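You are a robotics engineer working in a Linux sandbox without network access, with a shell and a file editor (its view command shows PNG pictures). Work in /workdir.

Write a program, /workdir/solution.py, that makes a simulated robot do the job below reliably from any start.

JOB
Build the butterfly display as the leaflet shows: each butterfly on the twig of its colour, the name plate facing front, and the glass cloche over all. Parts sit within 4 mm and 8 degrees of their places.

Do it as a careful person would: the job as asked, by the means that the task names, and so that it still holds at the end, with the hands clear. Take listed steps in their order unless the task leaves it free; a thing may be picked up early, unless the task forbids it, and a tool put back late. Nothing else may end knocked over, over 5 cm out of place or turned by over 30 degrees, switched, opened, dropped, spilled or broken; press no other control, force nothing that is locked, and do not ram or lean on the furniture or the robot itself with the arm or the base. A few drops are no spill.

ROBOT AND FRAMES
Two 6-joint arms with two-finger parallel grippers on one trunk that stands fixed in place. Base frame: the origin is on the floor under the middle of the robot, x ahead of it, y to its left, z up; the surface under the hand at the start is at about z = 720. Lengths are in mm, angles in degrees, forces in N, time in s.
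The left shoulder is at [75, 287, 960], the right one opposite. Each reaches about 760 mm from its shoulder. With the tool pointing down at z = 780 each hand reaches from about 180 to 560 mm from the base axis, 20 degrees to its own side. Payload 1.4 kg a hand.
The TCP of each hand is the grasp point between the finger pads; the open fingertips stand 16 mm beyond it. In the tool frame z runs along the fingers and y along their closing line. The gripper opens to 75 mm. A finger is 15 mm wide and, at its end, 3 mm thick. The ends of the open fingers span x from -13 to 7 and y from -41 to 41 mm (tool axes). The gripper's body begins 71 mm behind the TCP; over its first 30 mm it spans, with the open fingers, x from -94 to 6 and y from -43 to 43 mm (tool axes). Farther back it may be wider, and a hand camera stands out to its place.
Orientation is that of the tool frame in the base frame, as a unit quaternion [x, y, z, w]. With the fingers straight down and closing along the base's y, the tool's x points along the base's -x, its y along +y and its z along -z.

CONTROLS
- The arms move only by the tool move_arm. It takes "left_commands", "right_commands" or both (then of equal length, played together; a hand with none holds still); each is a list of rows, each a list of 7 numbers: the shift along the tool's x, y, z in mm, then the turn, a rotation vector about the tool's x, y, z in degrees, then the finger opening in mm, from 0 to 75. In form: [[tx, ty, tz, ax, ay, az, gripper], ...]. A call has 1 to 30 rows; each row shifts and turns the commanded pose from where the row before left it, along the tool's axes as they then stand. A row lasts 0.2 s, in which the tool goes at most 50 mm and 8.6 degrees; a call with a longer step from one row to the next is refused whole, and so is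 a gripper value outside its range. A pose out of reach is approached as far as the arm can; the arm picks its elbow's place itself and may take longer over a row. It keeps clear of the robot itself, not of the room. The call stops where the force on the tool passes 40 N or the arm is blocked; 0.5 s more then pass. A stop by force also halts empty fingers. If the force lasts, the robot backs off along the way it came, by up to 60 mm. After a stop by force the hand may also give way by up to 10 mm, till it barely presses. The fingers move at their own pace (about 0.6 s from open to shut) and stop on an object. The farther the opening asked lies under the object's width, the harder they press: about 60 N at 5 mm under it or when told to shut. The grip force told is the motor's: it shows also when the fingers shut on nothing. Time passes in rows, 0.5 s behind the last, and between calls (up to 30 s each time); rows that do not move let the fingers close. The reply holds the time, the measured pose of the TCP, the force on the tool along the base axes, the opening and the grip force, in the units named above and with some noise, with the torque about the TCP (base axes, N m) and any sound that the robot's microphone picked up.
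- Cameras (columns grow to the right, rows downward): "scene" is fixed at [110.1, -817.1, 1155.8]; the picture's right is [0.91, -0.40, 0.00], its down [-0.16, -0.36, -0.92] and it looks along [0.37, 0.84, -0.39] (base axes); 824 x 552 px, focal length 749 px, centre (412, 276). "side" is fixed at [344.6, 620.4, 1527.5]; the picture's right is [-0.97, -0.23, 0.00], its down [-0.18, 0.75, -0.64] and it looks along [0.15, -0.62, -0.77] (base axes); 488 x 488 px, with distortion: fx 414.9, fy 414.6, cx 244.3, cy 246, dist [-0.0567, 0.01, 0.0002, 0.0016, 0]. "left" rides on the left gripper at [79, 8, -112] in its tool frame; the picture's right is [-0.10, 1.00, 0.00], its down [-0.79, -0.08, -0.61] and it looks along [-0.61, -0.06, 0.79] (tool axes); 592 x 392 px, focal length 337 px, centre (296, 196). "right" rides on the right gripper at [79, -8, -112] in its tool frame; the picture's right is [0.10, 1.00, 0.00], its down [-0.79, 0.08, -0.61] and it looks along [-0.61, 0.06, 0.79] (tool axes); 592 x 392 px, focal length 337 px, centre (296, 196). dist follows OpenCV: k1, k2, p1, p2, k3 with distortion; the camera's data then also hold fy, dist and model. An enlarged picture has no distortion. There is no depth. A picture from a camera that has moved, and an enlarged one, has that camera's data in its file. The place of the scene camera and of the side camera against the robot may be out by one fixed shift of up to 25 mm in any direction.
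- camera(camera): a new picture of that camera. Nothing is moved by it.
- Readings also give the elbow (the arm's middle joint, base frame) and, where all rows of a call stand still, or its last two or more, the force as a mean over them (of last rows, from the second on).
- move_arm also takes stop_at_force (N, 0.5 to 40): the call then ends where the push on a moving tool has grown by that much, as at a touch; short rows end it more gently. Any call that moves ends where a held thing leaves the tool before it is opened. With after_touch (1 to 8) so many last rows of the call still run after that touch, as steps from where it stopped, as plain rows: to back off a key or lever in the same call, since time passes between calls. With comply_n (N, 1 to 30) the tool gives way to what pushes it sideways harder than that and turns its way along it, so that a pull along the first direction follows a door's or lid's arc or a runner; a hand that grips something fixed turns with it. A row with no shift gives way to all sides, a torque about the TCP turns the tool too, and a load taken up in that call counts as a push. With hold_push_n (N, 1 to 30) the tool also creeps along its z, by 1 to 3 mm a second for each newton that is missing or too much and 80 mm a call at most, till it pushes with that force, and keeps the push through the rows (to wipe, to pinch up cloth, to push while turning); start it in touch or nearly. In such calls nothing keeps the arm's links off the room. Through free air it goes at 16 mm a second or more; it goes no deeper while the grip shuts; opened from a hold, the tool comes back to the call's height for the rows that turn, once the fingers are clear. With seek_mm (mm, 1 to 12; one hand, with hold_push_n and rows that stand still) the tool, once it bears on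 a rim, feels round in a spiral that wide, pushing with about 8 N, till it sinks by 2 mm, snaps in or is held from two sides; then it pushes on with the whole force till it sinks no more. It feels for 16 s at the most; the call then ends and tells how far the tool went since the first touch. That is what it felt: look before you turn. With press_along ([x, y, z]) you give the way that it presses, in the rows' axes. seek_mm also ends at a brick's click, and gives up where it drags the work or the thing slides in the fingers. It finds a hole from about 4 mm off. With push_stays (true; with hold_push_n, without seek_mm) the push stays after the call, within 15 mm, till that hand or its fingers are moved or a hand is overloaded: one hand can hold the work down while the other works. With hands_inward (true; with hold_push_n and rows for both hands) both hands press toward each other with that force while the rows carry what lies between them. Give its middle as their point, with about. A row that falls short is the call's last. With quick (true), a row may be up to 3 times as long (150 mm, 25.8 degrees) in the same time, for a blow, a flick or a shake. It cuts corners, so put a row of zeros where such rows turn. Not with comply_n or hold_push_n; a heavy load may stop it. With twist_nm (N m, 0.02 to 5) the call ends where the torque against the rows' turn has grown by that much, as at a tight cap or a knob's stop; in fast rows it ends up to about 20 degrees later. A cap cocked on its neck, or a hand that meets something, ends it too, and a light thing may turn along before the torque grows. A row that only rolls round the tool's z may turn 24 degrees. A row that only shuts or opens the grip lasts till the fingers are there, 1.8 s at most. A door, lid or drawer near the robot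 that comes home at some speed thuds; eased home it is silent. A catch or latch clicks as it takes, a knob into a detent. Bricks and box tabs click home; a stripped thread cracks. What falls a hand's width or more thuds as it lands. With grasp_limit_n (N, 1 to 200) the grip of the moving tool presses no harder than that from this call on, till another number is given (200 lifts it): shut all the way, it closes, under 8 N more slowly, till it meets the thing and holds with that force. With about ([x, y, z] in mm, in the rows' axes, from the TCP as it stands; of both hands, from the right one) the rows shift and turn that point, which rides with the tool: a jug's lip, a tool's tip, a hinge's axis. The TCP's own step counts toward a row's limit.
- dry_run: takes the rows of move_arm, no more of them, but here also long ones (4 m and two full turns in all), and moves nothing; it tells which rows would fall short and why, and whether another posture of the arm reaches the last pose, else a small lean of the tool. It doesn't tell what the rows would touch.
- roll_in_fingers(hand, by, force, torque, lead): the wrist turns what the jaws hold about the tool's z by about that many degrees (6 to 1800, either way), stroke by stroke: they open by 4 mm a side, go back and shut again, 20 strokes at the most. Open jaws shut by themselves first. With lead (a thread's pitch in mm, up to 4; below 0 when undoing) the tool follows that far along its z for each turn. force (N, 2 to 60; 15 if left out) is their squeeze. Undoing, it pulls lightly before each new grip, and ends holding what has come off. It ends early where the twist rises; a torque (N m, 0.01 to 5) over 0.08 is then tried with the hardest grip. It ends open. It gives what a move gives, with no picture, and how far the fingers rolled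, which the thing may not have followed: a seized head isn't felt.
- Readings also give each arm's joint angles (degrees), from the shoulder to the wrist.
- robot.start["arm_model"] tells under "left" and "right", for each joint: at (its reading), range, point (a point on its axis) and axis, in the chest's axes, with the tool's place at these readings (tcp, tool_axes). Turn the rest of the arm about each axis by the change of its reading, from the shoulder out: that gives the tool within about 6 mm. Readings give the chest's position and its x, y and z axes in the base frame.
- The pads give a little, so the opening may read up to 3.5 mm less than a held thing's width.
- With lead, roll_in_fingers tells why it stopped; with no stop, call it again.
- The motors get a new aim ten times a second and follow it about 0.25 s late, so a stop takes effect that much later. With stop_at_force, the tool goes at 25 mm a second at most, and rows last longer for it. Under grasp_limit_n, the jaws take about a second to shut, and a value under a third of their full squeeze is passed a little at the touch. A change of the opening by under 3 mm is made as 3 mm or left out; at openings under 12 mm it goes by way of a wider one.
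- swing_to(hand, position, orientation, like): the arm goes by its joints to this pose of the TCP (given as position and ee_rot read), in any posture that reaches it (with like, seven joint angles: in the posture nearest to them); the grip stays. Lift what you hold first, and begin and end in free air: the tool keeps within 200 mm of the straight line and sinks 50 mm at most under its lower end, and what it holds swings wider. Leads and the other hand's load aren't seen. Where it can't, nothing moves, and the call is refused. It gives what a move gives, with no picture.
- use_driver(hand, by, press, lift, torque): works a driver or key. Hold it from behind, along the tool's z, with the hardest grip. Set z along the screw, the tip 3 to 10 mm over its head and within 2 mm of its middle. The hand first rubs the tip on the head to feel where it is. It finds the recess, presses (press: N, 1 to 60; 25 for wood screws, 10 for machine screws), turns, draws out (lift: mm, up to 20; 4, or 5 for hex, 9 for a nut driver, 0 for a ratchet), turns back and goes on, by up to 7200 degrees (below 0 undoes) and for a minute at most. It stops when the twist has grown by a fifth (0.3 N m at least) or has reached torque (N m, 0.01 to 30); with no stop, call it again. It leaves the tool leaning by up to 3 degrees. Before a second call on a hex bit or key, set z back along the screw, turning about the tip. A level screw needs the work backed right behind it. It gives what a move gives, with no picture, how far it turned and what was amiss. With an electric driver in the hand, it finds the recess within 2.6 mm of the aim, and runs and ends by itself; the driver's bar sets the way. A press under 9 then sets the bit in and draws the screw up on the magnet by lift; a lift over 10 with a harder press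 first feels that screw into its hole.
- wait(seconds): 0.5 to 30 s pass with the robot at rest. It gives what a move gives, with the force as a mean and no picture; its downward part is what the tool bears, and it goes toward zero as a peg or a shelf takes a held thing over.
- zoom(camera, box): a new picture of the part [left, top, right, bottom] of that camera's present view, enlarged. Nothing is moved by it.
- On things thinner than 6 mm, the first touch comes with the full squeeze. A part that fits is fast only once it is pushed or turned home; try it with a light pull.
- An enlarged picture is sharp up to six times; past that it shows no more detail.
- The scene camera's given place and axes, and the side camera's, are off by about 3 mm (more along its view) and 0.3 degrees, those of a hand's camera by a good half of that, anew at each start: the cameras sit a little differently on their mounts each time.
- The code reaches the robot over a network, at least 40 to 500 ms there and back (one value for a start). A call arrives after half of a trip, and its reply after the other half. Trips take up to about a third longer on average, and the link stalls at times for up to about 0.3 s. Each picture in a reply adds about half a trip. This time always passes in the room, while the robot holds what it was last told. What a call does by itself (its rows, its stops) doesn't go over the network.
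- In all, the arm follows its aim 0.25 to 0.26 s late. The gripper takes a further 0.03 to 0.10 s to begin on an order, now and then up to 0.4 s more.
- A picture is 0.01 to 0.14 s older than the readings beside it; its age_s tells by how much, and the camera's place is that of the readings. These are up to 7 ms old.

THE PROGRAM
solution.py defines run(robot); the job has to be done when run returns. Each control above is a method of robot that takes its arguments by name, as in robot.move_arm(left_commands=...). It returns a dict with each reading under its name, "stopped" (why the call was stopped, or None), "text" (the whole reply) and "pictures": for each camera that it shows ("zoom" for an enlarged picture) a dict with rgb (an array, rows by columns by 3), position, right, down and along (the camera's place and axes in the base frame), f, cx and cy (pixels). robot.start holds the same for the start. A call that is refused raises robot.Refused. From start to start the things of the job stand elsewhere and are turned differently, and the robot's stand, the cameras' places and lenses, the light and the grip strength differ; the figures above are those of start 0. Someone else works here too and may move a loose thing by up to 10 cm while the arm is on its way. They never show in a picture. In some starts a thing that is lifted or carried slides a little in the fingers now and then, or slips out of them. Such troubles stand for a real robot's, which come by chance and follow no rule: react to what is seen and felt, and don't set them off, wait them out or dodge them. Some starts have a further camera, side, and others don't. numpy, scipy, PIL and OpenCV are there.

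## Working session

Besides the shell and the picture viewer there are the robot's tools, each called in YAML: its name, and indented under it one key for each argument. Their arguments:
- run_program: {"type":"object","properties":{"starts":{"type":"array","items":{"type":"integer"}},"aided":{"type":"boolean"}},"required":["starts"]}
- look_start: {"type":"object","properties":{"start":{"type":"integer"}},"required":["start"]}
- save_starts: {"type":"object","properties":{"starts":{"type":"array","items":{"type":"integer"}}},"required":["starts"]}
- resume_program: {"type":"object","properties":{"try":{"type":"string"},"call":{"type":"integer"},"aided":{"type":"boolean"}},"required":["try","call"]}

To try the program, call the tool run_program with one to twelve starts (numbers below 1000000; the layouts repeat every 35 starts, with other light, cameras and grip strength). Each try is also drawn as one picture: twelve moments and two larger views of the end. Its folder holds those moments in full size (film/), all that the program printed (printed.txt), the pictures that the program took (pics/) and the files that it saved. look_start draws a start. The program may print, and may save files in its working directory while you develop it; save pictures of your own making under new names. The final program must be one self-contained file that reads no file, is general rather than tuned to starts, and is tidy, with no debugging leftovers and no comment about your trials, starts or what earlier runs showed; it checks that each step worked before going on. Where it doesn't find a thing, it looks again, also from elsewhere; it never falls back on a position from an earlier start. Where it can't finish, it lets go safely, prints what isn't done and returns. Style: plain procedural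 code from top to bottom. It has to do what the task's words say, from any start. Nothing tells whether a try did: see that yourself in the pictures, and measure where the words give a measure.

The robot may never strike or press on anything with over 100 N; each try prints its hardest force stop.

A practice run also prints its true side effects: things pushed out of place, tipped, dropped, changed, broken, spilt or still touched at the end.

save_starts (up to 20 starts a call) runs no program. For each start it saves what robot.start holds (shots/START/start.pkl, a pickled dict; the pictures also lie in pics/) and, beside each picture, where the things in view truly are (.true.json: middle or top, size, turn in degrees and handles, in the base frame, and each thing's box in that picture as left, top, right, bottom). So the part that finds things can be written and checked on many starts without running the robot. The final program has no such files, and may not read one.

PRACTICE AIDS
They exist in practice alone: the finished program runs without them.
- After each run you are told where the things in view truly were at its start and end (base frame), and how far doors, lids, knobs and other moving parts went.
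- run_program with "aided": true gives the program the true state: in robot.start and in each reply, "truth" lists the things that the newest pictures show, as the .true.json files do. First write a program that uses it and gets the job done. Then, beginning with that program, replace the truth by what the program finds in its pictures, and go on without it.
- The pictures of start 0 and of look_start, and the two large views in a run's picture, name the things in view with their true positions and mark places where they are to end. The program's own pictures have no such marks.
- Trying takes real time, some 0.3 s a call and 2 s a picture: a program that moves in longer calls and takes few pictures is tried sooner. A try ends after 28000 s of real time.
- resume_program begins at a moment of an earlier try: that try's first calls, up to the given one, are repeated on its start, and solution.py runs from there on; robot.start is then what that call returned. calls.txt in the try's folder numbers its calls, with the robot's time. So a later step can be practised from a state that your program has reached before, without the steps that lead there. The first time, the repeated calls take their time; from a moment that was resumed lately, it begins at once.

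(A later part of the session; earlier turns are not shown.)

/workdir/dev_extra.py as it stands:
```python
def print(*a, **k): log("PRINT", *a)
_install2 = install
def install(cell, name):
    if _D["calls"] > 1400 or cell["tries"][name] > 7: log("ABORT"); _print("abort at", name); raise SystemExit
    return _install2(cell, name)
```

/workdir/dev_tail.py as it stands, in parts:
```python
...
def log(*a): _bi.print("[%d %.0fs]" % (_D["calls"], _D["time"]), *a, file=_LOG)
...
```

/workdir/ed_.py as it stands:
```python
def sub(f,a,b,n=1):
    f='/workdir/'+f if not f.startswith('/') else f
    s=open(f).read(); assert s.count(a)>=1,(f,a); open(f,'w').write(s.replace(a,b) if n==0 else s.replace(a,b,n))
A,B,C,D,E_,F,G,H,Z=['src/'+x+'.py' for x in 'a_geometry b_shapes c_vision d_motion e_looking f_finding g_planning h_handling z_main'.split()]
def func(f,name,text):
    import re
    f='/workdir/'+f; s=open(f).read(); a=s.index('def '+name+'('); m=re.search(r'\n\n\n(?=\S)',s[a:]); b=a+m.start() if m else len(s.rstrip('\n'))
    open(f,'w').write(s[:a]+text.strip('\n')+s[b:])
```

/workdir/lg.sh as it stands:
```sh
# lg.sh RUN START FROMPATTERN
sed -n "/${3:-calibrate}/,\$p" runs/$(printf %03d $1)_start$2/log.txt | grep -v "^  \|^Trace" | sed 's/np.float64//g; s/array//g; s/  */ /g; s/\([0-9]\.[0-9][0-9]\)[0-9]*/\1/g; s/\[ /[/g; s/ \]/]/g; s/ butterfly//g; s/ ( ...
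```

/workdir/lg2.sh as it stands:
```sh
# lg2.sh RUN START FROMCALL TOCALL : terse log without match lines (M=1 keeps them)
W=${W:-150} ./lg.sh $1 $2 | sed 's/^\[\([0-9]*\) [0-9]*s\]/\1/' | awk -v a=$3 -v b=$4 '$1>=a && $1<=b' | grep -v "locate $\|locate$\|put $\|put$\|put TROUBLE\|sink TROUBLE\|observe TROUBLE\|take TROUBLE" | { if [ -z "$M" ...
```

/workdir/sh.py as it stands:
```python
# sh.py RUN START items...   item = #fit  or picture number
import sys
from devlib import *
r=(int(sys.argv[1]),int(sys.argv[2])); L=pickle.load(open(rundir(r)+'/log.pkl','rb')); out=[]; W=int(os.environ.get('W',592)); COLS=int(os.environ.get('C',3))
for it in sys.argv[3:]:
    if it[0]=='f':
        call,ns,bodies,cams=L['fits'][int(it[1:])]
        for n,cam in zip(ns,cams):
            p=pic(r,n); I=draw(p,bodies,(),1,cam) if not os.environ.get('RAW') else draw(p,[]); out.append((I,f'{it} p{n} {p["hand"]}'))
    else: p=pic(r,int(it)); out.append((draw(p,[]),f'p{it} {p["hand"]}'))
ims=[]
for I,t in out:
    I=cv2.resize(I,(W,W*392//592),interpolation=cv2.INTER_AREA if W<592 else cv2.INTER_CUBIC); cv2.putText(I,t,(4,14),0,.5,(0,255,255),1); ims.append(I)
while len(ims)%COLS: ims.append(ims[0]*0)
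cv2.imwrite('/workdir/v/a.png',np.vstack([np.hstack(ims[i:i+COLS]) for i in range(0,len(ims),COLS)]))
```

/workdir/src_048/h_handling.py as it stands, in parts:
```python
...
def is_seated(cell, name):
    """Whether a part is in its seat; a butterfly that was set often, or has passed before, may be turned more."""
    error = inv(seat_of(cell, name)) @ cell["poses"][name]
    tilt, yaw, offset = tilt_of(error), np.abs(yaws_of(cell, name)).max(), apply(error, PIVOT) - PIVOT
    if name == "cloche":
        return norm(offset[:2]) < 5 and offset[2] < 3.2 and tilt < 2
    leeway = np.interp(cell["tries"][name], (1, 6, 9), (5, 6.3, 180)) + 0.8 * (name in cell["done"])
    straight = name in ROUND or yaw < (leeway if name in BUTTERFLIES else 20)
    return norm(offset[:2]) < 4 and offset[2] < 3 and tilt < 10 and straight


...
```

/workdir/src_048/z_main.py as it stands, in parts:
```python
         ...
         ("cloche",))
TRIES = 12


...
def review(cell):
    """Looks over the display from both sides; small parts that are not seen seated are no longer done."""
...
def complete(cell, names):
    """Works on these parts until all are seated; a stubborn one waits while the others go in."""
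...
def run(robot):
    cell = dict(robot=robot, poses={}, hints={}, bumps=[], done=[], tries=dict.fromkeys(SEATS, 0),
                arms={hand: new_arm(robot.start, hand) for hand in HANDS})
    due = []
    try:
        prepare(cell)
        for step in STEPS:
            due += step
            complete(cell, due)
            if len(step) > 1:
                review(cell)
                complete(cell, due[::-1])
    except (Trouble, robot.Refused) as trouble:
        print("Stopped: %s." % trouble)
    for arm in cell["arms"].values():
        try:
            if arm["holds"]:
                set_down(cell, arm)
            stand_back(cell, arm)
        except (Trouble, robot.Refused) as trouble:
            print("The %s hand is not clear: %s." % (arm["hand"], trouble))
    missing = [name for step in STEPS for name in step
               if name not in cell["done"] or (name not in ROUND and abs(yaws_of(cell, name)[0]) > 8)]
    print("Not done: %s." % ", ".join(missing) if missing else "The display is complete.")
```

```bash
cd /workdir && cat > e1.py <<'E'
from ed_ import *
sub(Z,'''            if len(step) > 1:
                review(cell)
                complete(cell, due[::-1])
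''','''            for _ in range(REVIEWS if len(step) > 1 else 0):
                review(cell)
                if len(cell["done"]) == len(due):
                    break
                complete(cell, due[::-1])
''')
sub(Z,"TRIES = 12\n","TRIES, REVIEWS = 12, 3\n")
sub(H,"(5, 6.3, 180)","(4.2, 6.3, 180)")
E
python3 e1.py && python3 build.py
```

```text
2519 lines
```

run_program:
  starts: [302,303,321,317,324,326]

```text
start 302: the program ran to its end; ended at 1572 s after 961 calls; force stops 0; side effects: none; picture: runs/049_start302/film.png
truly, at the start (base frame, mm): round cloche base middle [472.0, -100.0, 747.0], turned -90.0 degrees; lower branch middle [305.0, 126.0, 746.0], turned 30.0 degrees; blue butterfly middle [452.0, -360.0, 763.0], turned -90.0 degrees; orange butterfly middle [527.0, -390.0, 763.0], turned -90.0 degrees; white butterfly middle [377.0, -405.0, 763.0], turned -90.0 degrees; green butterfly middle [527.0, -240.0, 763.0], turned -90.0 degrees; upper branch middle [599.0, 89.0, 764.0], turned 46.0 degrees; yellow butterfly middle [377.0, -480.0, 763.0], turned -90.0 degrees; red butterfly middle [527.0, -315.0, 763.0], turned -90.0 degrees; pink butterfly middle [377.0, -330.0, 763.0], turned -90.0 degrees; teal butterfly middle [452.0, -435.0, 763.0], turned -90.0 degrees; purple butterfly middle [452.0, -285.0, 763.0], turned -90.0 degrees; snail shell middle [273.0, 204.0, 731.0], turned 93.0 degrees; toadstool middle [432.0, 142.0, 750.0], turned 84.0 degrees; fir cone middle [439.0, 368.0, 742.0], turned 131.0 degrees; butterfly name plate middle [332.0, -100.0, 748.0], turned -90.0 degrees
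truly, at the end (base frame, mm): round cloche base middle [472.0, -100.0, 747.0], turned -90.0 degrees; lower branch middle [492.0, -101.0, 784.0], turned -91.0 degrees; blue butterfly middle [476.0, -47.0, 816.0], turned -92.0 degrees; orange butterfly middle [474.0, -151.0, 816.0], turned -91.0 degrees; white butterfly middle [515.0, -74.0, 816.0], turned -91.0 degrees; green butterfly middle [515.0, -127.0, 816.0], turned -91.0 degrees; upper branch middle [473.0, -100.0, 837.0], turned -90.0 degrees; yellow butterfly middle [447.0, -70.0, 870.0], turned -91.0 degrees; red butterfly middle [450.0, -131.0, 870.0], turned -90.0 degrees; pink butterfly middle [497.0, -66.0, 870.0], turned -92.0 degrees; teal butterfly middle [498.0, -133.0, 870.0], turned -90.0 degrees; purple butterfly middle [476.0, -99.0, 889.0], turned -91.0 degrees; snail shell middle [438.0, -100.0, 773.0], turned 163.0 degrees; toadstool middle [438.0, -58.0, 778.0], turned -118.0 degrees; fir cone middle [438.0, -143.0, 779.0], turned -12.0 degrees; butterfly name plate middle [412.0, -100.0, 771.0], turned -90.0 degrees

start 303: the program ran to its end; ended at 1421 s after 923 calls; force stops 0; side effects: none; picture: runs/049_start303/film.png
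truly, at the start (base frame, mm): round cloche base middle [469.0, -42.0, 747.0], turned -91.0 degrees; lower branch middle [312.0, 113.0, 759.0], turned -77.0 degrees; blue butterfly middle [444.0, -302.0, 763.0], turned -91.0 degrees; orange butterfly middle [519.0, -333.0, 763.0], turned -91.0 degrees; white butterfly middle [368.0, -345.0, 763.0], turned -91.0 degrees; green butterfly middle [521.0, -183.0, 763.0], turned -91.0 degrees; upper branch middle [511.0, 143.0, 764.0], turned -106.0 degrees; yellow butterfly middle [367.0, -420.0, 763.0], turned -91.0 degrees; red butterfly middle [520.0, -258.0, 763.0], turned -91.0 degrees; pink butterfly middle [370.0, -270.0, 763.0], turned -91.0 degrees; teal butterfly middle [443.0, -376.0, 763.0], turned -91.0 degrees; purple butterfly middle [446.0, -227.0, 763.0], turned -91.0 degrees; snail shell middle [335.0, 241.0, 744.0], turned 27.0 degrees; toadstool middle [413.0, 418.0, 741.0], turned -35.0 degrees; fir cone middle [329.0, 442.0, 742.0], turned -35.0 degrees; butterfly name plate middle [329.0, -39.0, 748.0], turned -91.0 degrees
truly, at the end (base frame, mm): round cloche base middle [469.0, -42.0, 747.0], turned -91.0 degrees; lower branch middle [489.0, -43.0, 784.0], turned -91.0 degrees; blue butterfly middle [476.0, 9.0, 816.0], turned -92.0 degrees; orange butterfly middle [474.0, -93.0, 816.0], turned -92.0 degrees; white butterfly middle [516.0, -19.0, 816.0], turned -92.0 degrees; green butterfly middle [512.0, -67.0, 816.0], turned -93.0 degrees; upper branch middle [470.0, -42.0, 837.0], turned -90.0 degrees; yellow butterfly middle [445.0, -11.0, 870.0], turned -89.0 degrees; red butterfly middle [447.0, -71.0, 870.0], turned -93.0 degrees; pink butterfly middle [495.0, -10.0, 870.0],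 turned -90.0 degrees; teal butterfly middle [496.0, -77.0, 870.0], turned -90.0 degrees; purple butterfly middle [474.0, -41.0, 889.0], turned -89.0 degrees; snail shell middle [435.0, -41.0, 773.0], turned -3.0 degrees; toadstool middle [436.0, 2.0, 778.0], turned 90.0 degrees; fir cone middle [434.0, -84.0, 779.0], turned 134.0 degrees; butterfly name plate middle [410.0, -41.0, 771.0], turned -91.0 degrees

start 321: the program ran to its end; ended at 1885 s after 1088 calls; force stops 0; side effects: none; picture: runs/049_start321/film.png
truly, at the start (base frame, mm): round cloche base middle [522.0, 50.0, 747.0], turned -90.0 degrees; lower branch middle [480.0, 218.0, 754.0], turned 174.0 degrees; blue butterfly middle [502.0, -210.0, 763.0], turned -90.0 degrees; orange butterfly middle [577.0, -240.0, 763.0], turned -90.0 degrees; white butterfly middle [427.0, -255.0, 763.0], turned -90.0 degrees; green butterfly middle [577.0, -90.0, 763.0], turned -90.0 degrees; upper branch middle [594.0, 230.0, 768.0], turned -90.0 degrees; yellow butterfly middle [427.0, -330.0, 763.0], turned -90.0 degrees; red butterfly middle [577.0, -165.0, 763.0], turned -90.0 degrees; pink butterfly middle [427.0, -180.0, 763.0], turned -90.0 degrees; teal butterfly middle [502.0, -285.0, 763.0], turned -90.0 degrees; purple butterfly middle [502.0, -135.0, 763.0], turned -90.0 degrees; snail shell middle [371.0, 370.0, 744.0], turned -114.0 degrees; toadstool middle [464.0, 381.0, 750.0], turned -7.0 degrees; fir cone middle [453.0, 532.0, 742.0], turned -151.0 degrees; butterfly name plate middle [382.0, 50.0, 748.0], turned -90.0 degrees
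truly, at the end (base frame, mm): round cloche base middle [522.0, 50.0, 747.0], turned -90.0 degrees; lower branch middle [542.0, 50.0, 784.0], turned -90.0 degrees; blue butterfly middle [528.0, 103.0, 816.0], turned -90.0 degrees; orange butterfly middle [524.0, -1.0, 816.0], turned -89.0 degrees; white butterfly middle [566.0, 77.0, 816.0], turned -90.0 degrees; green butterfly middle [567.0, 24.0, 816.0], turned -89.0 degrees; upper branch middle [524.0, 50.0, 837.0], turned -90.0 degrees; yellow butterfly middle [500.0, 80.0, 870.0], turned -90.0 degrees; red butterfly middle [498.0, 21.0, 870.0], turned -89.0 degrees; pink butterfly middle [547.0, 83.0, 870.0], turned -90.0 degrees; teal butterfly middle [548.0, 17.0, 870.0], turned -90.0 degrees; purple butterfly middle [525.0, 49.0, 889.0], turned -91.0 degrees; snail shell middle [488.0, 50.0, 773.0], turned -6.0 degrees; toadstool middle [488.0, 93.0, 778.0], turned -74.0 degrees; fir cone middle [488.0, 7.0, 779.0], turned 145.0 degrees; butterfly name plate middle [462.0, 50.0, 771.0], turned -90.0 degrees

start 317: the program ran to its end; ended at 1308 s after 959 calls; force stops 0; side effects: none; picture: runs/049_start317/film.png
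truly, at the start (base frame, mm): round cloche base middle [512.0, -90.0, 747.0], turned -89.0 degrees; lower branch middle [439.0, 98.0, 765.0], turned -89.0 degrees; blue butterfly middle [499.0, -350.0, 763.0], turned -89.0 degrees; orange butterfly middle [575.0, -379.0, 763.0], turned -89.0 degrees; white butterfly middle [425.0, -397.0, 763.0], turned -89.0 degrees; green butterfly middle [571.0, -229.0, 763.0], turned -89.0 degrees; upper branch middle [633.0, 88.0, 764.0], turned -171.0 degrees; yellow butterfly middle [427.0, -472.0, 763.0], turned -89.0 degrees; red butterfly middle [573.0, -304.0, 763.0], turned -89.0 degrees; pink butterfly middle [423.0, -322.0, 763.0], turned -89.0 degrees; teal butterfly middle [501.0, -425.0, 763.0], turned -89.0 degrees; purple butterfly middle [497.0, -275.0, 763.0], turned -89.0 degrees; snail shell middle [436.0, 367.0, 735.0], turned 30.0 degrees; toadstool middle [436.0, 250.0, 738.0], turned -101.0 degrees; fir cone middle [380.0, 194.0, 751.0], turned 5.0 degrees; butterfly name plate middle [372.0, -94.0, 748.0], turned -89.0 degrees
truly, at the end (base frame, mm): round cloche base middle [512.0, -90.0, 747.0], turned -89.0 degrees; lower branch middle [533.0, -90.0, 784.0], turned -88.0 degrees; blue butterfly middle [514.0, -37.0, 816.0], turned -89.0 degrees; orange butterfly middle [517.0, -141.0, 816.0], turned -90.0 degrees; white butterfly middle [558.0, -64.0, 816.0], turned -88.0 degrees; green butterfly middle [559.0, -115.0, 816.0], turned -88.0 degrees; upper branch middle [513.0, -90.0, 837.0], turned -89.0 degrees; yellow butterfly middle [490.0, -60.0, 870.0], turned -88.0 degrees; red butterfly middle [489.0, -120.0, 870.0], turned -89.0 degrees; pink butterfly middle [538.0, -57.0, 870.0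], turned -86.0 degrees; teal butterfly middle [538.0, -124.0, 870.0], turned -89.0 degrees; purple butterfly middle [515.0, -90.0, 889.0], turned -89.0 degrees; snail shell middle [479.0, -91.0, 773.0], turned -6.0 degrees; toadstool middle [477.0, -48.0, 778.0], turned -74.0 degrees; fir cone middle [479.0, -133.0, 779.0], turned -97.0 degrees; butterfly name plate middle [453.0, -91.0, 771.0], turned -88.0 degrees

start 324: the program ran to its end; ended at 1169 s after 842 calls; force stops 0; side effects: none; picture: runs/049_start324/film.png
truly, at the start (base frame, mm): round cloche base middle [431.0, -158.0, 747.0], turned -90.0 degrees; lower branch middle [362.0, 32.0, 765.0], turned -90.0 degrees; blue butterfly middle [410.0, -418.0, 763.0], turned -90.0 degrees; orange butterfly middle [485.0, -448.0, 763.0], turned -90.0 degrees; white butterfly middle [335.0, -463.0, 763.0], turned -90.0 degrees; green butterfly middle [485.0, -298.0, 763.0], turned -90.0 degrees; upper branch middle [470.0, 27.0, 764.0], turned -90.0 degrees; yellow butterfly middle [335.0, -538.0, 763.0], turned -90.0 degrees; red butterfly middle [485.0, -373.0, 763.0], turned -90.0 degrees; pink butterfly middle [335.0, -388.0, 763.0], turned -90.0 degrees; teal butterfly middle [410.0, -493.0, 763.0], turned -90.0 degrees; purple butterfly middle [410.0, -343.0, 763.0], turned -90.0 degrees; snail shell middle [340.0, 325.0, 735.0], turned 58.0 degrees; toadstool middle [369.0, 148.0, 750.0], turned -90.0 degrees; fir cone middle [299.0, 275.0, 751.0], turned 70.0 degrees; butterfly name plate middle [291.0, -158.0, 748.0], turned -90.0 degrees
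truly, at the end (base frame, mm): round cloche base middle [431.0, -158.0, 747.0], turned -90.0 degrees; lower branch middle [451.0, -159.0, 784.0], turned -91.0 degrees; blue butterfly middle [438.0, -106.0, 816.0], turned -94.0 degrees; orange butterfly middle [433.0, -210.0, 816.0], turned -90.0 degrees; white butterfly middle [475.0, -134.0, 816.0], turned -92.0 degrees; green butterfly middle [475.0, -186.0, 816.0], turned -93.0 degrees; upper branch middle [432.0, -158.0, 837.0], turned -90.0 degrees; yellow butterfly middle [409.0, -128.0, 870.0], turned -92.0 degrees; red butterfly middle [408.0, -188.0, 870.0], turned -90.0 degrees; pink butterfly middle [455.0, -125.0, 870.0], turned -89.0 degrees; teal butterfly middle [455.0, -193.0, 870.0], turned -90.0 degrees; purple butterfly middle [434.0, -157.0, 889.0], turned -90.0 degrees; snail shell middle [397.0, -159.0, 773.0], turned -41.0 degrees; toadstool middle [397.0, -115.0, 778.0], turned -180.0 degrees; fir cone middle [397.0, -201.0, 779.0], turned 58.0 degrees; butterfly name plate middle [371.0, -158.0, 771.0], turned -90.0 degrees

start 326: the program ran to its end; ended at 1268 s after 909 calls; force stops 0; side effects: none; picture: runs/049_start326/film.png
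truly, at the start (base frame, mm): round cloche base middle [477.0, -49.0, 747.0], turned -91.0 degrees; lower branch middle [318.0, 119.0, 746.0], turned 145.0 degrees; blue butterfly middle [452.0, -308.0, 763.0], turned -91.0 degrees; orange butterfly middle [527.0, -340.0, 763.0], turned -91.0 degrees; white butterfly middle [377.0, -352.0, 763.0], turned -91.0 degrees; green butterfly middle [530.0, -190.0, 763.0], turned -91.0 degrees; upper branch middle [600.0, 137.0, 764.0], turned -125.0 degrees; yellow butterfly middle [375.0, -427.0, 763.0], turned -91.0 degrees; red butterfly middle [528.0, -265.0, 763.0], turned -91.0 degrees; pink butterfly middle [378.0, -277.0, 763.0], turned -91.0 degrees; teal butterfly middle [451.0, -383.0, 763.0], turned -91.0 degrees; purple butterfly middle [454.0, -233.0, 763.0], turned -91.0 degrees; snail shell middle [388.0, 392.0, 744.0], turned 78.0 degrees; toadstool middle [282.0, 268.0, 740.0], turned 41.0 degrees; fir cone middle [489.0, 173.0, 751.0], turned -105.0 degrees; butterfly name plate middle [337.0, -46.0, 748.0], turned -91.0 degrees
truly, at the end (base frame, mm): round cloche base middle [477.0, -49.0, 747.0], turned -91.0 degrees; lower branch middle [497.0, -50.0, 784.0], turned -91.0 degrees; blue butterfly middle [483.0, 3.0, 816.0], turned -91.0 degrees; orange butterfly middle [481.0, -102.0, 816.0], turned -91.0 degrees; white butterfly middle [524.0, -26.0, 816.0], turned -89.0 degrees; green butterfly middle [523.0, -75.0, 816.0], turned -91.0 degrees; upper branch middle [478.0, -50.0, 837.0], turned -91.0 degrees; yellow butterfly middle [453.0, -19.0, 870.0], turned -90.0 degrees; red butterfly middle [455.0, -79.0, 870.0], turned -91.0 degrees; pink butterfly middle [502.0, -17.0, 870.0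], turned -87.0 degrees; teal butterfly middle [502.0, -84.0, 870.0], turned -91.0 degrees; purple butterfly middle [481.0, -48.0, 889.0], turned -92.0 degrees; snail shell middle [443.0, -48.0, 773.0], turned 55.0 degrees; toadstool middle [444.0, -5.0, 778.0], turned 20.0 degrees; fir cone middle [442.0, -92.0, 779.0], turned 101.0 degrees; butterfly name plate middle [418.0, -48.0, 771.0], turned -91.0 degrees
```

```bash
cd /workdir; cat > brief.sh <<'E'
# brief.sh RUN : prints, drops, stops per start
for d in runs/0$1_start*; do echo "== ${d##*start}"; grep -hE "DROP|PRINT|ABORT| ! |is_seated cloche|straighten" $d/log.txt | grep -v "PRINT calls" | cut -c1-150; done
E
chmod +x brief.sh; ./brief.sh 49
```

```text
== 302
[184 354s] PRINT snail: it does not go in; trying again
[637 1061s] PRINT pink butterfly: it does not go in; trying again
[726 1188s] straighten  (30.0s)
[867 1412s] is_seated cloche False [ 56.2 349.6 -28.6   0.1   0.2  -0. ] (0.0s)
[872 1422s] is_seated cloche False [ 54.4 348.  -27.    0.1   0.2   0. ] (0.0s)
[959 1564s] is_seated cloche True [-0.5 -1.3  0.2  0.  -0.   0. ] (0.0s)
[961 1572s] PRINT The display is complete.
== 303
[727 1124s] straighten  (25.0s)
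[790 1210s] straighten  (42.3s)
[847 1307s] is_seated cloche False [ 55.  349.4 -29.1   0.1   0.3   0. ] (0.0s)
[851 1313s] is_seated cloche False [ 55.3 349.  -28.    0.1   0.3   0. ] (0.0s)
[921 1416s] is_seated cloche True [ 1.4 -1.   0.4  0.   0.   0. ] (0.0s)
[923 1421s] PRINT The display is complete.
== 317
[467 649s] PRINT green butterfly: it does not go in; trying again
[876 1194s] is_seated cloche False [ 57.6 349.1 -28.8  -0.1   0.3  -0. ] (0.0s)
[880 1199s] is_seated cloche False [ 54.5 348.1 -27.   -0.1   0.3  -0. ] (0.0s)
[957 1301s] is_seated cloche True [-0.3 -0.8  0.9  0.  -0.  -0. ] (0.0s)
[959 1308s] PRINT The display is complete.
== 321
[434 769s] PRINT green butterfly: there is no clear way for the right arm; trying again
[440 778s] PRINT green butterfly: it has turned in the fingers; trying again
[496 872s] PRINT green butterfly: it does not go in; trying again
[705 1223s] PRINT pink butterfly: it does not go in; trying again
[801 1375s] PRINT purple butterfly: a pose is out of the right arm's reach; trying again
[809 1398s] PRINT purple butterfly: it has turned in the fingers; trying again
[817 1417s] PRINT purple butterfly: it has turned in the fingers; trying again
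[823 1428s] PRINT purple butterfly: it has turned in the fingers; trying again
[997 1729s] is_seated cloche False [ 57.6 350.5 -28.    0.1   0.3   0. ] (0.0s)
[1002 1740s] is_seated cloche False [ 57.1 352.5 -27.6   0.1   0.3   0. ] (0.0s)
[1086 1878s] is_seated cloche True [  1.5  -0.6  -0.2  -0.    0.  -70. ] (0.0s)
[1088 1885s] PRINT The display is complete.
== 324
[327 478s] PRINT blue butterfly: it does not go in; trying again
[498 700s] PRINT upper branch: it is no longer where it was
[574 805s] PRINT pink butterfly: it does not go in; trying again
[760 1049s] is_seated cloche False [ 57.  348.2 -26.7   0.2   0.1  -0. ] (0.0s)
[766 1056s] is_seated cloche False [ 55.5 349.3 -25.8   0.2   0.1  -0. ] (0.0s)
[840 1163s] is_seated cloche True [ 0.5 -1.2  0.3  0.   0.   0. ] (0.0s)
[842 1169s] PRINT The display is complete.
== 326
[408 608s] PRINT white butterfly: it is no longer where it was
[812 1141s] is_seated cloche False [ 65.7 353.7 -26.7   0.1   0.2   0. ] (0.0s)
[817 1150s] is_seated cloche False [ 64.  352.3 -25.5   0.1   0.2   0. ] (0.0s)
[907 1262s] is_seated cloche True [ 0.1 -1.8  0.3  0.  -0.   0. ] (0.0s)
[909 1268s] PRINT The display is complete.
```

```bash
cd /workdir && M=1 W=170 ./lg2.sh 49 326 396 425; echo; W=150 ./lg2.sh 49 324 486 515; echo;  W=150 ./lg2.sh 49 321 775 870
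```

```text
397 registered #109 [396, 397] lower branch s0.83 tilt 1.4 yaw -0.1 [0.7 0.1 -0.3] [1.2 -0.9 -0.]
397 fit_held #110 s0.89 d[0.7 -0.1 -0.1 0.8 -0.5 0.1]
397 observe off [0.4 -0.1 -0.6 0.8 -0.9 0.1] drift [1.7 0.1 1.7]
397 sink [-1. 0. -0.2]
402 registered #111 [401, 402] lower branch s0.80 tilt 1.3 yaw -0.1 [1. -0.9 -0.2] [1.2 1. 0.6]
402 match #112 [401, 402] blue [4.7 51.4 21.8 0.3 0.1 -0.] d[-0. -0.4 -0.1 -0.1 -1.3 0.] r0.78 s0.76
402 is_seated blue True [0.1 -0.4 -0.1 -0.2 -1.1 0.]
402 ===== white
406 match #113 [404, 406] white [-95.7 -308.7 -31.1 -0.3 -0.4 -0.9] d[0.9 -1.3 0.1 -0.1 -1. -0.5] r0.79 s0.84
406 is_seated white False [-139.5 -334.5 -51.8 -0.8 -1.5 -0.8]
406 plan white merit -10 right [0 -1 20] y-90 p-20
408 match #114 [408] white [-89.7 -309.8 -29.8 -0.2 -0.3 -0.8] d[6. -1.2 1.3 0.1 0.1 0.1] r0.23 s0.60
408 match #115 [408] white [-89.8 -309. -30.5 -0.3 -0.8 -0.6] d[1.4 -0.7 0.4 -0. -0.4 0.2] r0.24 s0.61
408 match #116 [408] white [-89.7 -312.9 -28.3 -0.3 -0.4 -0.7] d[2.7 -1.5 1.7 0. -0. 0.1] r0.20 s0.59
408 match #117 [408] white [-104.9 -310.1 -30.2 -0.1 -0.5 -0.8] d[-9.4 2.9 -0.5 0.2 -0.1 0.] r0.18 s0.16
408 match #118 [408] white [-105. -315.5 -30.6 -0.1 -0.7 -0.8] d[-6.4 -3.5 -0.4 0.2 -0.3 0.1] r0.24 s0.22
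408 match #119 [408] white [-99.2 -308.7 -31.7 -0.4 -0.4 -0.9] d[1. 0.3 -0.5 -0.1 -0. 0.] r0.31 s0.84
408 match #120 [408] white [-99. -308.1 -32.1 -0.4 -0.3 -0.9] d[0.1 -2.1 0.1 -0.1 0. -0.] r0.30 s0.82
408 match #121 [408] white [-96.7 -304. -32.5 -0.3 -0.4 -0.9] d[-0.7 0.4 -0. -0. 0. 0.] r0.18 s0.36
408 match #122 [408] white [-90.3 -307.2 -31.3 -0.3 0.3 -0.8] d[2.5 -1.8 0.6 0. 0.7 0.1] r0.23 s0.51
408 PRINT white: it is no longer where it was
408 ===== white
412 match #123 [410, 412] white [-96.3 -307.3 -29.9 0. -0.5 -0.1] d[-0.6 1.4 1.2 0.3 -0.1 0.8] r0.76 s0.84
412 is_seated white False [-140.1 -333. -50.7 -0.5 -1.6 0.]
412 plan white merit -11 right [0 -1 20] y79 p25
415 match #124 [415] white [-97. -305.8 -30.5 0.2 -0.2 -0.1] d[-0.7 1.5 -0.6 0.2 0.2 -0.1] r0.70 s0.91
417 match #125 [417] white [-97.3 -305.5 -31.5 0.4 -0.1 -0.2] d[-0.3 0.3 -1. 0.2 0.1 -0.1] r0.42 s0.90
417 match #126 [417] white [-97.3 -305.3 -31.6 0.3 -0.1 -0.2] d[4.2 0. -0.9 0.1 0.2 -0.1] r0.42 s0.90
417 match #127 [417] white [-97.4 -306. -31. 0.3 -0.1 -0.3] d[2.7 -2.1 -3.2 0.1 0.2 -0.2] r0.42 s0.91
417 match #128 [417] white [-97.3 -305.5 -31.4 0.3 -0.1 -0.3] d[-0.4 -1.8 -4.9 0.1 0.2 -0.2] r0.42 s0.90
417 match #129 [417] white [-97.3 -306.1 -31.1 0.2 -0.1 -0.3] d[-3.5 -1.4 -3.5 0. 0.1 -0.2] r0.42 s0.90
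417 match #130 [417] white [-97.3 -305.8 -31.2 0.3 -0.1 -0.2] d[-4.8 0.4 -0.9 0.1 0.2 -0.1] r0.42 s0.90
417 match #131 [417] white [-97.2 -305.4 -31.6 0.2 -0.1 -0.2] d[-3.4 2.1 1.7 -0. 0.1 -0.1] r0.42 s0.90
417 match #132 [417] white [-97.2 -305.5 -31.6 0.3 -0.1 -0.3] d[-0.2 2.3 3. 0.1 0.1 -0.2] r0.42 s0.90
417 match #133 [417] white [-97.3 -305.2 -31.7 0.3 -0.1 -0.2] d[2.9 1.6 1.8 0.1 0.1 -0.1] r0.42 s0.90
417 is_seated white False [-141.1 -331.3 -52.4 -0.2 -1.3 -0.2]
424 take width 10.5

490 is_seated upper branch False [35.5 186.7 -73.5 0.2 -1.1 1.3]
494 plan upper branch merit 0 right [0 0 64] y0 p30
498 PRINT upper branch: it is no longer where it was
498 ===== upper branch
503 guesses upper branch [0.75 0.74 0.24 0.23 0.19] (([-35., 209., -11.]), 'tilt 58')
503 is_seated upper branch False [-70.3 201.3 -70.7 -6.9 56.8 12.1]
507 plan upper branch merit -5 right [2 2 46] y40 p70
512 is_seated upper branch False [-69.5 201.2 -71.3 -7. 56.7 12.]
515 take width 17.8

778 #258 upper branch s0.86 tilt 0.8 yaw -0.2
778 is_seated yellow True [0.4 -0.5 0.2 -1.5 0.1 1.4]
778 ===== purple
782 is_seated purple False [-21.4 -186.3 -124. -0.8 -0.4 -0.1]
782 plan purple merit -17 right [0 -1 20] y-90 p-25
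787 is_seated purple False [-21.9 -187. -124.3 -1.4 -0.3 0.1]
792 take width 10.5
800 #263 upper branch s0.80 tilt 0.6 yaw -0.1
800 fit_held #264 s0.86 d[0. -0.2 0.6 0.1 0.5 -0.]
800 off [-2.7 -1.4 27.8 1.4 0.2 -0.2]
801 PRINT purple: a pose is out of the right arm's reach; trying again
802 plan purple merit -37 right [4 0 18] y-90 p-25 STOP [-95. -230. -31. 0. 0. 180.]
809 #265 tray s0.92 tilt 0.0 yaw 0.0
809 fit_held #266 s0.69 d[9.4 -9.8 2. -26.2 -2.8 -0.5]
809 off [5.3 -8.5 26.8 -26.2 -3.3 -0.6]
809 PRINT purple: it has turned in the fingers; trying again
810 plan purple merit -29 right [-1 1 19] y-89 p-52
817 #267 upper branch s0.81 tilt 0.4 yaw -0.4
817 fit_held #268 s0.63 d[-12.1 6.5 4.2 23.6 19.1 2.7]
817 off [-14.1 7.2 27.9 23.4 19.6 2.6]
817 PRINT purple: it has turned in the fingers; trying again
818 plan purple merit -34 right [7 0 19] y-89 p-29
823 #269 upper branch s0.85 tilt 0.5 yaw -0.2
823 fit_held #270 s0.79 d[12. 1.2 2.4 2.6 -17.6 -0.1]
823 off [12.2 0.5 25.8 2.4 -17.3 -0.4]
823 PRINT purple: it has turned in the fingers; trying again
824 plan purple merit -38 right [0 0 18] y-89 p-25 STOP [-95. -380. -31. 0. 0. 160.]
830 #271 tray s0.93 tilt 0.0 yaw 0.0
830 fit_held #272 s0.88 d[1.2 0.4 -0.6 0.4 1. 0.1]
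830 off [-0.8 0.1 23.1 0.7 0.7 0.1]
834 #273 tray s0.93 tilt 0.0 yaw 0.0
834 fit_held #274 s0.87 d[-0.3 -0.4 -0. -0.3 0.2 0.1]
834 off [-0. -1. 16.3 -0.3 0.1 0.5]
839 #275 tray s0.89 tilt 0.0 yaw 0.0
839 fit_held #276 s0.87 d[0.2 -0.4 -0.3 -0.5 -0.3 0.1]
839 off [-0.1 -0. 6.6 -1.1 -0.1 0.5]
842 #277 tray s0.85 tilt 0.0 yaw 0.0
842 fit_held #278 s0.87 d[0.3 -0.2 -0.2 -0.4 -0.4 0.1]
842 off [0.4 0.2 1.6 -0.7 -0.4 0.3]
842 sink [-0.4 -0.5 1.5]
845 ===== purple
850 is_seated purple False [-97.5 -380.3 -127.2 4.1 8. 161.8]
850 plan purple merit -23 right [0 -1 20] y-90 p-30
854 is_seated purple False [-97.6 -381.3 -127.4 4.2 7.8 161.7]
858 take width 10.5
867 #298 upper branch s0.76 tilt 0.8 yaw -0.1
867 fit_held #299 s0.83 d[0.4 0.5 0.5 -0.1 0. 0.]
867 off [-2.3 -0.4 27.1 0.6 0.2 -0.3]
```

```bash
cd /workdir && export OMP_NUM_THREADS=1 && W=500 C=2 python3 sh.py 49 321 f266 f268 f270
```

```text
(no output)
```

View /workdir/v/a.png

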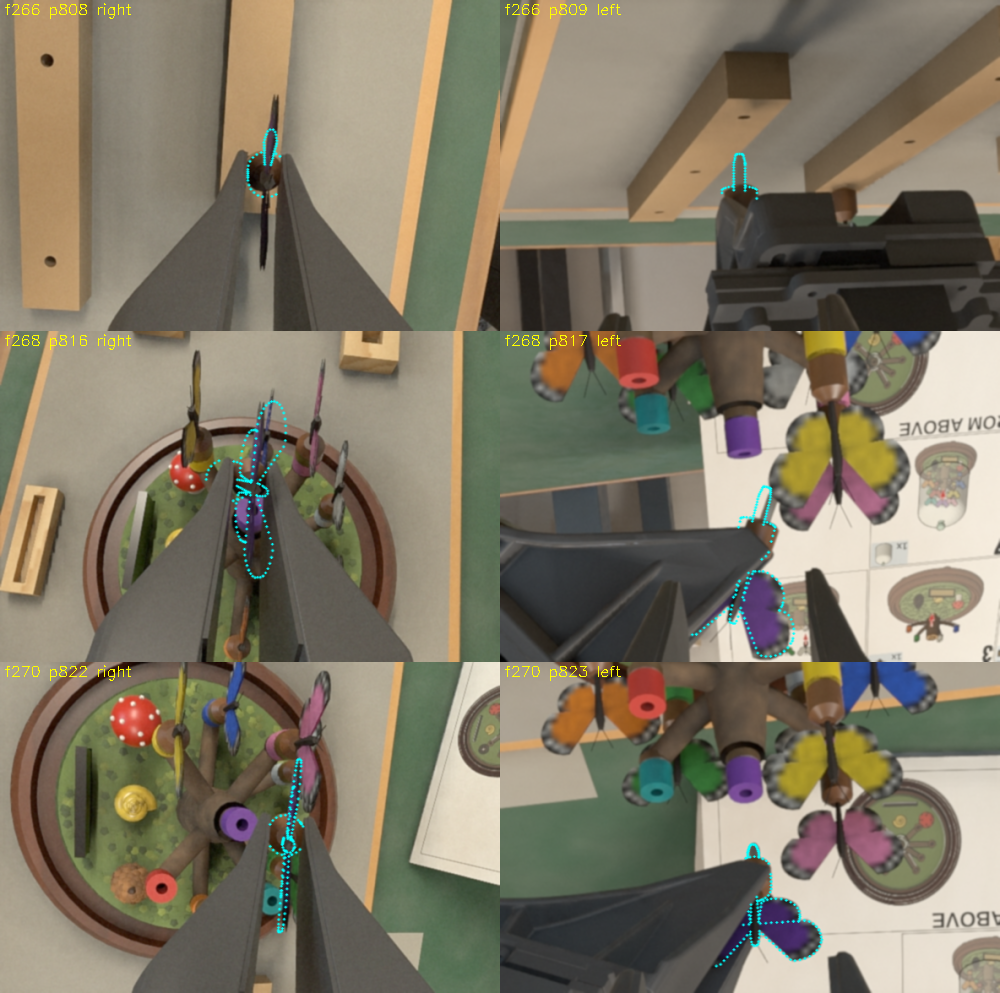

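```bash
cd /workdir && grep -hE "^\[(79[5-9]|80[0-9]|81[0-7]) " runs/049_start321/log.txt | cut -c1-220; cat src/e_looking.py
```

```text
[800 1372s] registered #263 [799, 800] upper branch s0.80 tilt 0.6 yaw -0.1 [-3.7  0.2  0.7] [-2.5 -0.1  1.8] (0.4s)
[800 1372s] fit_held #264 s0.86 d[ 0.  -0.2  0.6  0.1  0.5 -0. ] (0.2s)
[800 1372s] observe off [-2.7 -1.4 27.8  1.4  0.2 -0.2] drift [-3.5  0.3  0.7] (3.2s)
[801 1375s] put TROUBLE a pose is out of the right arm's reach
[801 1375s] PRINT purple butterfly: a pose is out of the right arm's reach; trying again
[802 1377s] plan purple butterfly merit -37 right [ 4  0 18] y-90 p-25 STOP [ -95. -230.  -31.    0.    0.  180.] (3.2s)
[809 1398s] registered #265 [808, 809] tray s0.92 tilt 0.0 yaw 0.0 [ 4.  -0.5  0.5] [0.4 1.3 2. ] (0.2s)
[809 1398s] fit_held #266 s0.69 d[  9.4  -9.8   2.  -26.2  -2.8  -0.5] (0.4s)
[809 1398s] observe off [  5.3  -8.5  26.8 -26.2  -3.3  -0.6] drift [ 0.6 -0.3  1. ] (3.3s)
[809 1398s] put TROUBLE it has turned in the fingers
[809 1398s] PRINT purple butterfly: it has turned in the fingers; trying again
[810 1401s] plan purple butterfly merit -29 right [-1  1 19] y-89 p-52  (0.1s)
[817 1417s] registered #267 [816, 817] upper branch s0.81 tilt 0.4 yaw -0.4 [-2.   0.7 -0. ] [-1.9 -0.   0.9] (0.4s)
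[817 1417s] fit_held #268 s0.63 d[-12.1   6.5   4.2  23.6  19.1   2.7] (0.7s)
[817 1417s] observe off [-14.1   7.2  27.9  23.4  19.6   2.6] drift [-1.3  0.5  1. ] (3.5s)
[817 1417s] put TROUBLE it has turned in the fingers
[817 1417s] PRINT purple butterfly: it has turned in the fingers; trying again


# ----------------------------------------------------------------- looking

def photograph(cell, arm, point, radius):
    """A picture by this hand's camera, enlarged to a ball round a point."""
    local = apply(inv(tool_of(arm) @ arm["camera"]), point)
    half = np.clip(radius * arm["f"] / max(local[2], 1) / arm["size"][1], 1 / 12, 0.5) * arm["size"]
    middle = np.clip(arm["centre"] + arm["f"] * local[:2] / max(local[2], 1), half, arm["size"] - half)
    reply = cell["robot"].zoom(camera=arm["hand"], box=[*map(float, middle - half), *map(float, middle + half)])
    shot = reply["pictures"]["zoom"]
    joints = joints_for(arm["hand"], camera_of(shot) @ inv(arm["lens"]))
    fingers = [(piece, inv(arm["camera"]) @ place) for piece, place in hand_pieces(arm["width"])[:8]]
    other = other_arm(cell, arm)
    picture = picture_from(shot, true_tool(arm, joints) @ arm["camera"], point, arm["balance"], fingers,
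                           arm_pieces(other, other["joints"], other["width"]))
    return dict(picture, joints=joints, play=arm["play"])


def standing_pieces(cell, without=()):
    """The pieces of all things at rest that can hide something."""
    return [piece for name, pose in cell["poses"].items() if name not in without
            for piece in placed_pieces(name, pose)]


def viewpoints(arm, point, distances, pitches):
    """Reachable joint angles that show a point beyond the fingertips, with the camera's places."""
    yaw, pitch, distance = (grid.ravel() for grid in
                            np.meshgrid(np.arange(-120, 121, 12.0), pitches, distances))
    tools = pointing(yaw, pitch)
    cameras = tools @ arm["camera"]
    eyes = point - distance[:, None] * (cameras[:, :3, :3] @ unit(np.array([0, -0.3, 1])))
    tools[:, :3, 3] = eyes - cameras[:, :3, 3]
    joints = rough_joints(arm, tools)
    reachable = joint_room(joints) > 4
    return joints[reachable], eyes[reachable]


def go_to_best(cell, arm, joints, costs, gap=25):
    """Travels to the cheapest of these postures that is clear; tells whether there was one.

    The hand rather keeps well away from the glass, which may have been moved.
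    """
    other = other_arm(cell, arm)
    if "cloche" in cell["poses"]:
        tools = inv(cell["poses"]["cloche"]) @ true_tool(arm, joints)
        corners = HAND_CORNERS @ np.swapaxes(tools[:, :3, :3], 1, 2) + tools[:, None, :3, 3]
        inside_by = np.minimum(190 - norm(corners[..., :2]), 225 - corners[..., 2]).max(axis=1)
        costs = costs + np.interp(inside_by, (0, 10, 100), (0, 10, 30))
    cloud = obstacles(cell, arm, other_at=other["joints"] if other["holds"] else REST)
    clear = (goal for goal in joints[np.argsort(costs)] if clearance(carried_pieces(arm, goal), cloud, gap) >= gap)
    return any(try_travel(cell, arm, goal) for goal in itertools.islice(clear, 8))


def look_at(cell, arm, point, radius, count, distances, side=np.zeros(3)):
    """Pictures of a ball round a point, from directions that differ well and lie toward a side."""
    pictures, other = [], other_arm(cell, arm)
    if norm(tool_of(other)[:2, 3] - point[:2]) < 300:
        stand_back(cell, other)
    joints, eyes = viewpoints(arm, point, distances, (-8, 4, 14, 24, 34))
    blind = hidden(point, eyes, [(piece, pose) for piece, pose in standing_pieces(cell)
                                 if depth_in(piece, apply(inv(pose), [point]))[0] < -3])
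    for _ in range(count):
        costs = (np.abs(joints - arm["joints"]).max(axis=1) / 8 + norm(eyes - point) / 12 + 25 * blind
                 - 70 * np.minimum(unit(eyes - point) @ side, 0.6))
        for picture in pictures:
            apart = np.degrees(np.arccos(np.clip(unit(eyes - point) @ unit(picture["pose"][:3, 3] - point), -1, 1)))
            costs += np.maximum(40 - apart, 0) ** 2 / 20
        if not go_to_best(cell, arm, joints, costs):
            raise Trouble("the %s hand finds no place to look from" % arm["hand"])
        pictures.append(photograph(cell, arm, point, radius))
    return pictures


def blobs(picture, colour, least):
    """Rays to the patches of a colour, largest first, with their areas in square radians."""
    mask = (colour_map(picture, colour, 1) > 127).astype(np.uint8)
    _, _, stats, middles = cv2.connectedComponentsWithStats(mask)
    areas = stats[1:, cv2.CC_STAT_AREA] / picture["f"] ** 2
    order = [index for index in np.argsort(-areas) if areas[index] > least]
    return rays(picture, middles[1:][order]), areas[order]


def sight_base(picture, guess, doubt):
    """The base's pose in one picture, with the weights of its six values; None if unsure."""
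    for _ in range(3):
        pose = search([picture], "base", [guess], doubt, [])[0]
        pose = fit_edges([picture], "base", pose, (20, 10), reaches=(5, 4, 3, 2))["pose"]
        turns = pose @ spin(2, np.arange(0, 360, 1.5))
        pose = turns[colour_scores([picture], [SPOTS["base"]], turns, 2).argmax()]
        fit = fit_edges([picture], "base", pose, (20, 10), reaches=(4, 3, 2.5, 1.5, 1, 0.7), slack=(0.4, 0.04))
        if fit["support"] > 0.72:
            return fit["pose"], np.linalg.cholesky(inv(inv(fit["information"])[:6, :6])).T
    return None


def find_base(cell):
    """Looks over the table for the moss and makes the base's frame the table frame."""
    for point, hand in itertools.product(((490, -50, 0), (430, 100, 0), (520, -200, 0)), HANDS[::-1]):
        arm, point = cell["arms"][hand], np.array(point, float)
        joints, _ = viewpoints(arm, point, (360, 390), (4, 16))
        travel(cell, arm, joints[np.abs(joints - REST).max(axis=1).argmin()])
        picture = photograph(cell, arm, point, 190)
        eye = picture["pose"][:3, 3]
        for ray in blobs(picture, "moss", 0.01)[0][:3]:
            middle = eye - ray * eye[2] / ray[2]
            sighting = sight_base(photograph(cell, arm, middle, 100), shift(middle), (12, 2))
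            if sighting:
                base = shift(sighting[0][:2, 3].tolist() + [0]) @ spin(2, heading(sighting[0][:, 0]))
                for each in cell["arms"].values():
                    each["mount"] = inv(base) @ each["mount"]
                cell["poses"].update(base=np.eye(4), tray=np.eye(4))
                return
        travel(cell, arm, REST)
    raise Trouble("the base was not found")


def fit_arm(arm, start, sightings, pictures):
    """Fits an arm's mounting, joint offsets, camera and lead to sightings of the base and of its fingertips."""
    shoulder, middle, tips = shift(SHOULDER[arm["hand"]]), SHAPES["base"]["middle"], SHAPES["fingertips"]["middle"]
    joints, play, seen, weights = map(np.array, zip(*sightings))
    views = [dict(picture, pose=arm["lens"], fingers=[], other_arm=[]) for picture in pictures]
    fingers = fit_edges(views, "fingertips", np.eye(4), (4, 0.01), reaches=FAR + (0.6, 0.6), slack=(0.05, 0.01))
    tips_seen = apply(inv(arm["lens"]) @ fingers["pose"], tips)
    tip_weights = (fingers["support"] > 0.4) / np.array([0.3, 0.3, 0.7])
    doubts = np.r_[np.repeat([25, 2, 1.5, 2.5, 1.5, 0.2], 3), 4, 4]

    def tuned(values):
        return dict(mount=start @ shoulder @ twist(values[:6]) @ inv(shoulder), offsets=values[6:12],
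                    camera=arm["lens"] @ twist(values[12:18]), lead=values[18:] + values[9:11] * (4.2, -1.5))

    def residuals(values):
        trial = dict(arm, play=play, **tuned(values))
        bases = true_tool(trial, joints) @ trial["camera"] @ seen
        errors = np.c_[bases[:, :3, :3] @ middle + bases[:, :3, 3] - middle, turn_of(bases)]
        return np.r_[(weights @ errors[..., None]).ravel(), values / doubts,
                     (apply(inv(trial["camera"]), tips) - tips_seen) * tip_weights]

    arm.update(tuned(least_squares(residuals, np.zeros(20), 7, 2.5)))


def calibrate(cell, arm):
    """Learns an arm's errors and its camera's colour cast from pictures of the base in ten postures.

    Tells whether the base stayed in sight.
    """
    start, sightings, pictures, greens, misses = arm["mount"], [], [], [], 0
    while len(sightings) < 10:
        if misses > 3 or len(pictures) > 20:
            return False
        early = len(sightings) < 2
        joints, _ = viewpoints(arm, np.zeros(3), (330, 400) if early else (250, 320, 400), (-8, 4, 16, 28, 38))
        tips = true_tool(arm, joints)[:, 2, 3]
        costs = np.abs(joints - arm["joints"]).max(axis=1) / 8 + 1000 * (tips < (150 if early else 100))
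        if pictures:
            costs -= np.min([norm((joints - each["joints"]) * (2, 1, 1, 1, 1, 0.5)) for each in pictures], axis=0)
        any(go_to_best(cell, arm, joints, costs, gap) for gap in ((50, 35, 25) if early else (25,)))
        picture = photograph(cell, arm, np.zeros(3), 130 if early else 95)
        sighting = sight_base(picture, np.eye(4), (15, 2) if len(sightings) < 3 else (5, 1))
        pictures.append(picture)
        misses = 0 if sighting else misses + 1
        if sighting:
            sightings.append((picture["joints"], picture["play"], inv(picture["pose"]) @ sighting[0], sighting[1]))
            fit_arm(arm, start, sightings, pictures)
            moss = project(picture, apply(sighting[0], ring(55, 0)))
            greens.append(np.exp(np.median(sample(picture["log"], moss[None])[0], axis=0)) - DIMMEST)
    arm["balance"] = arm["balance"] * MOSS_RGB / np.median(greens, axis=0)
    stand_back(cell, arm)
    return True
```

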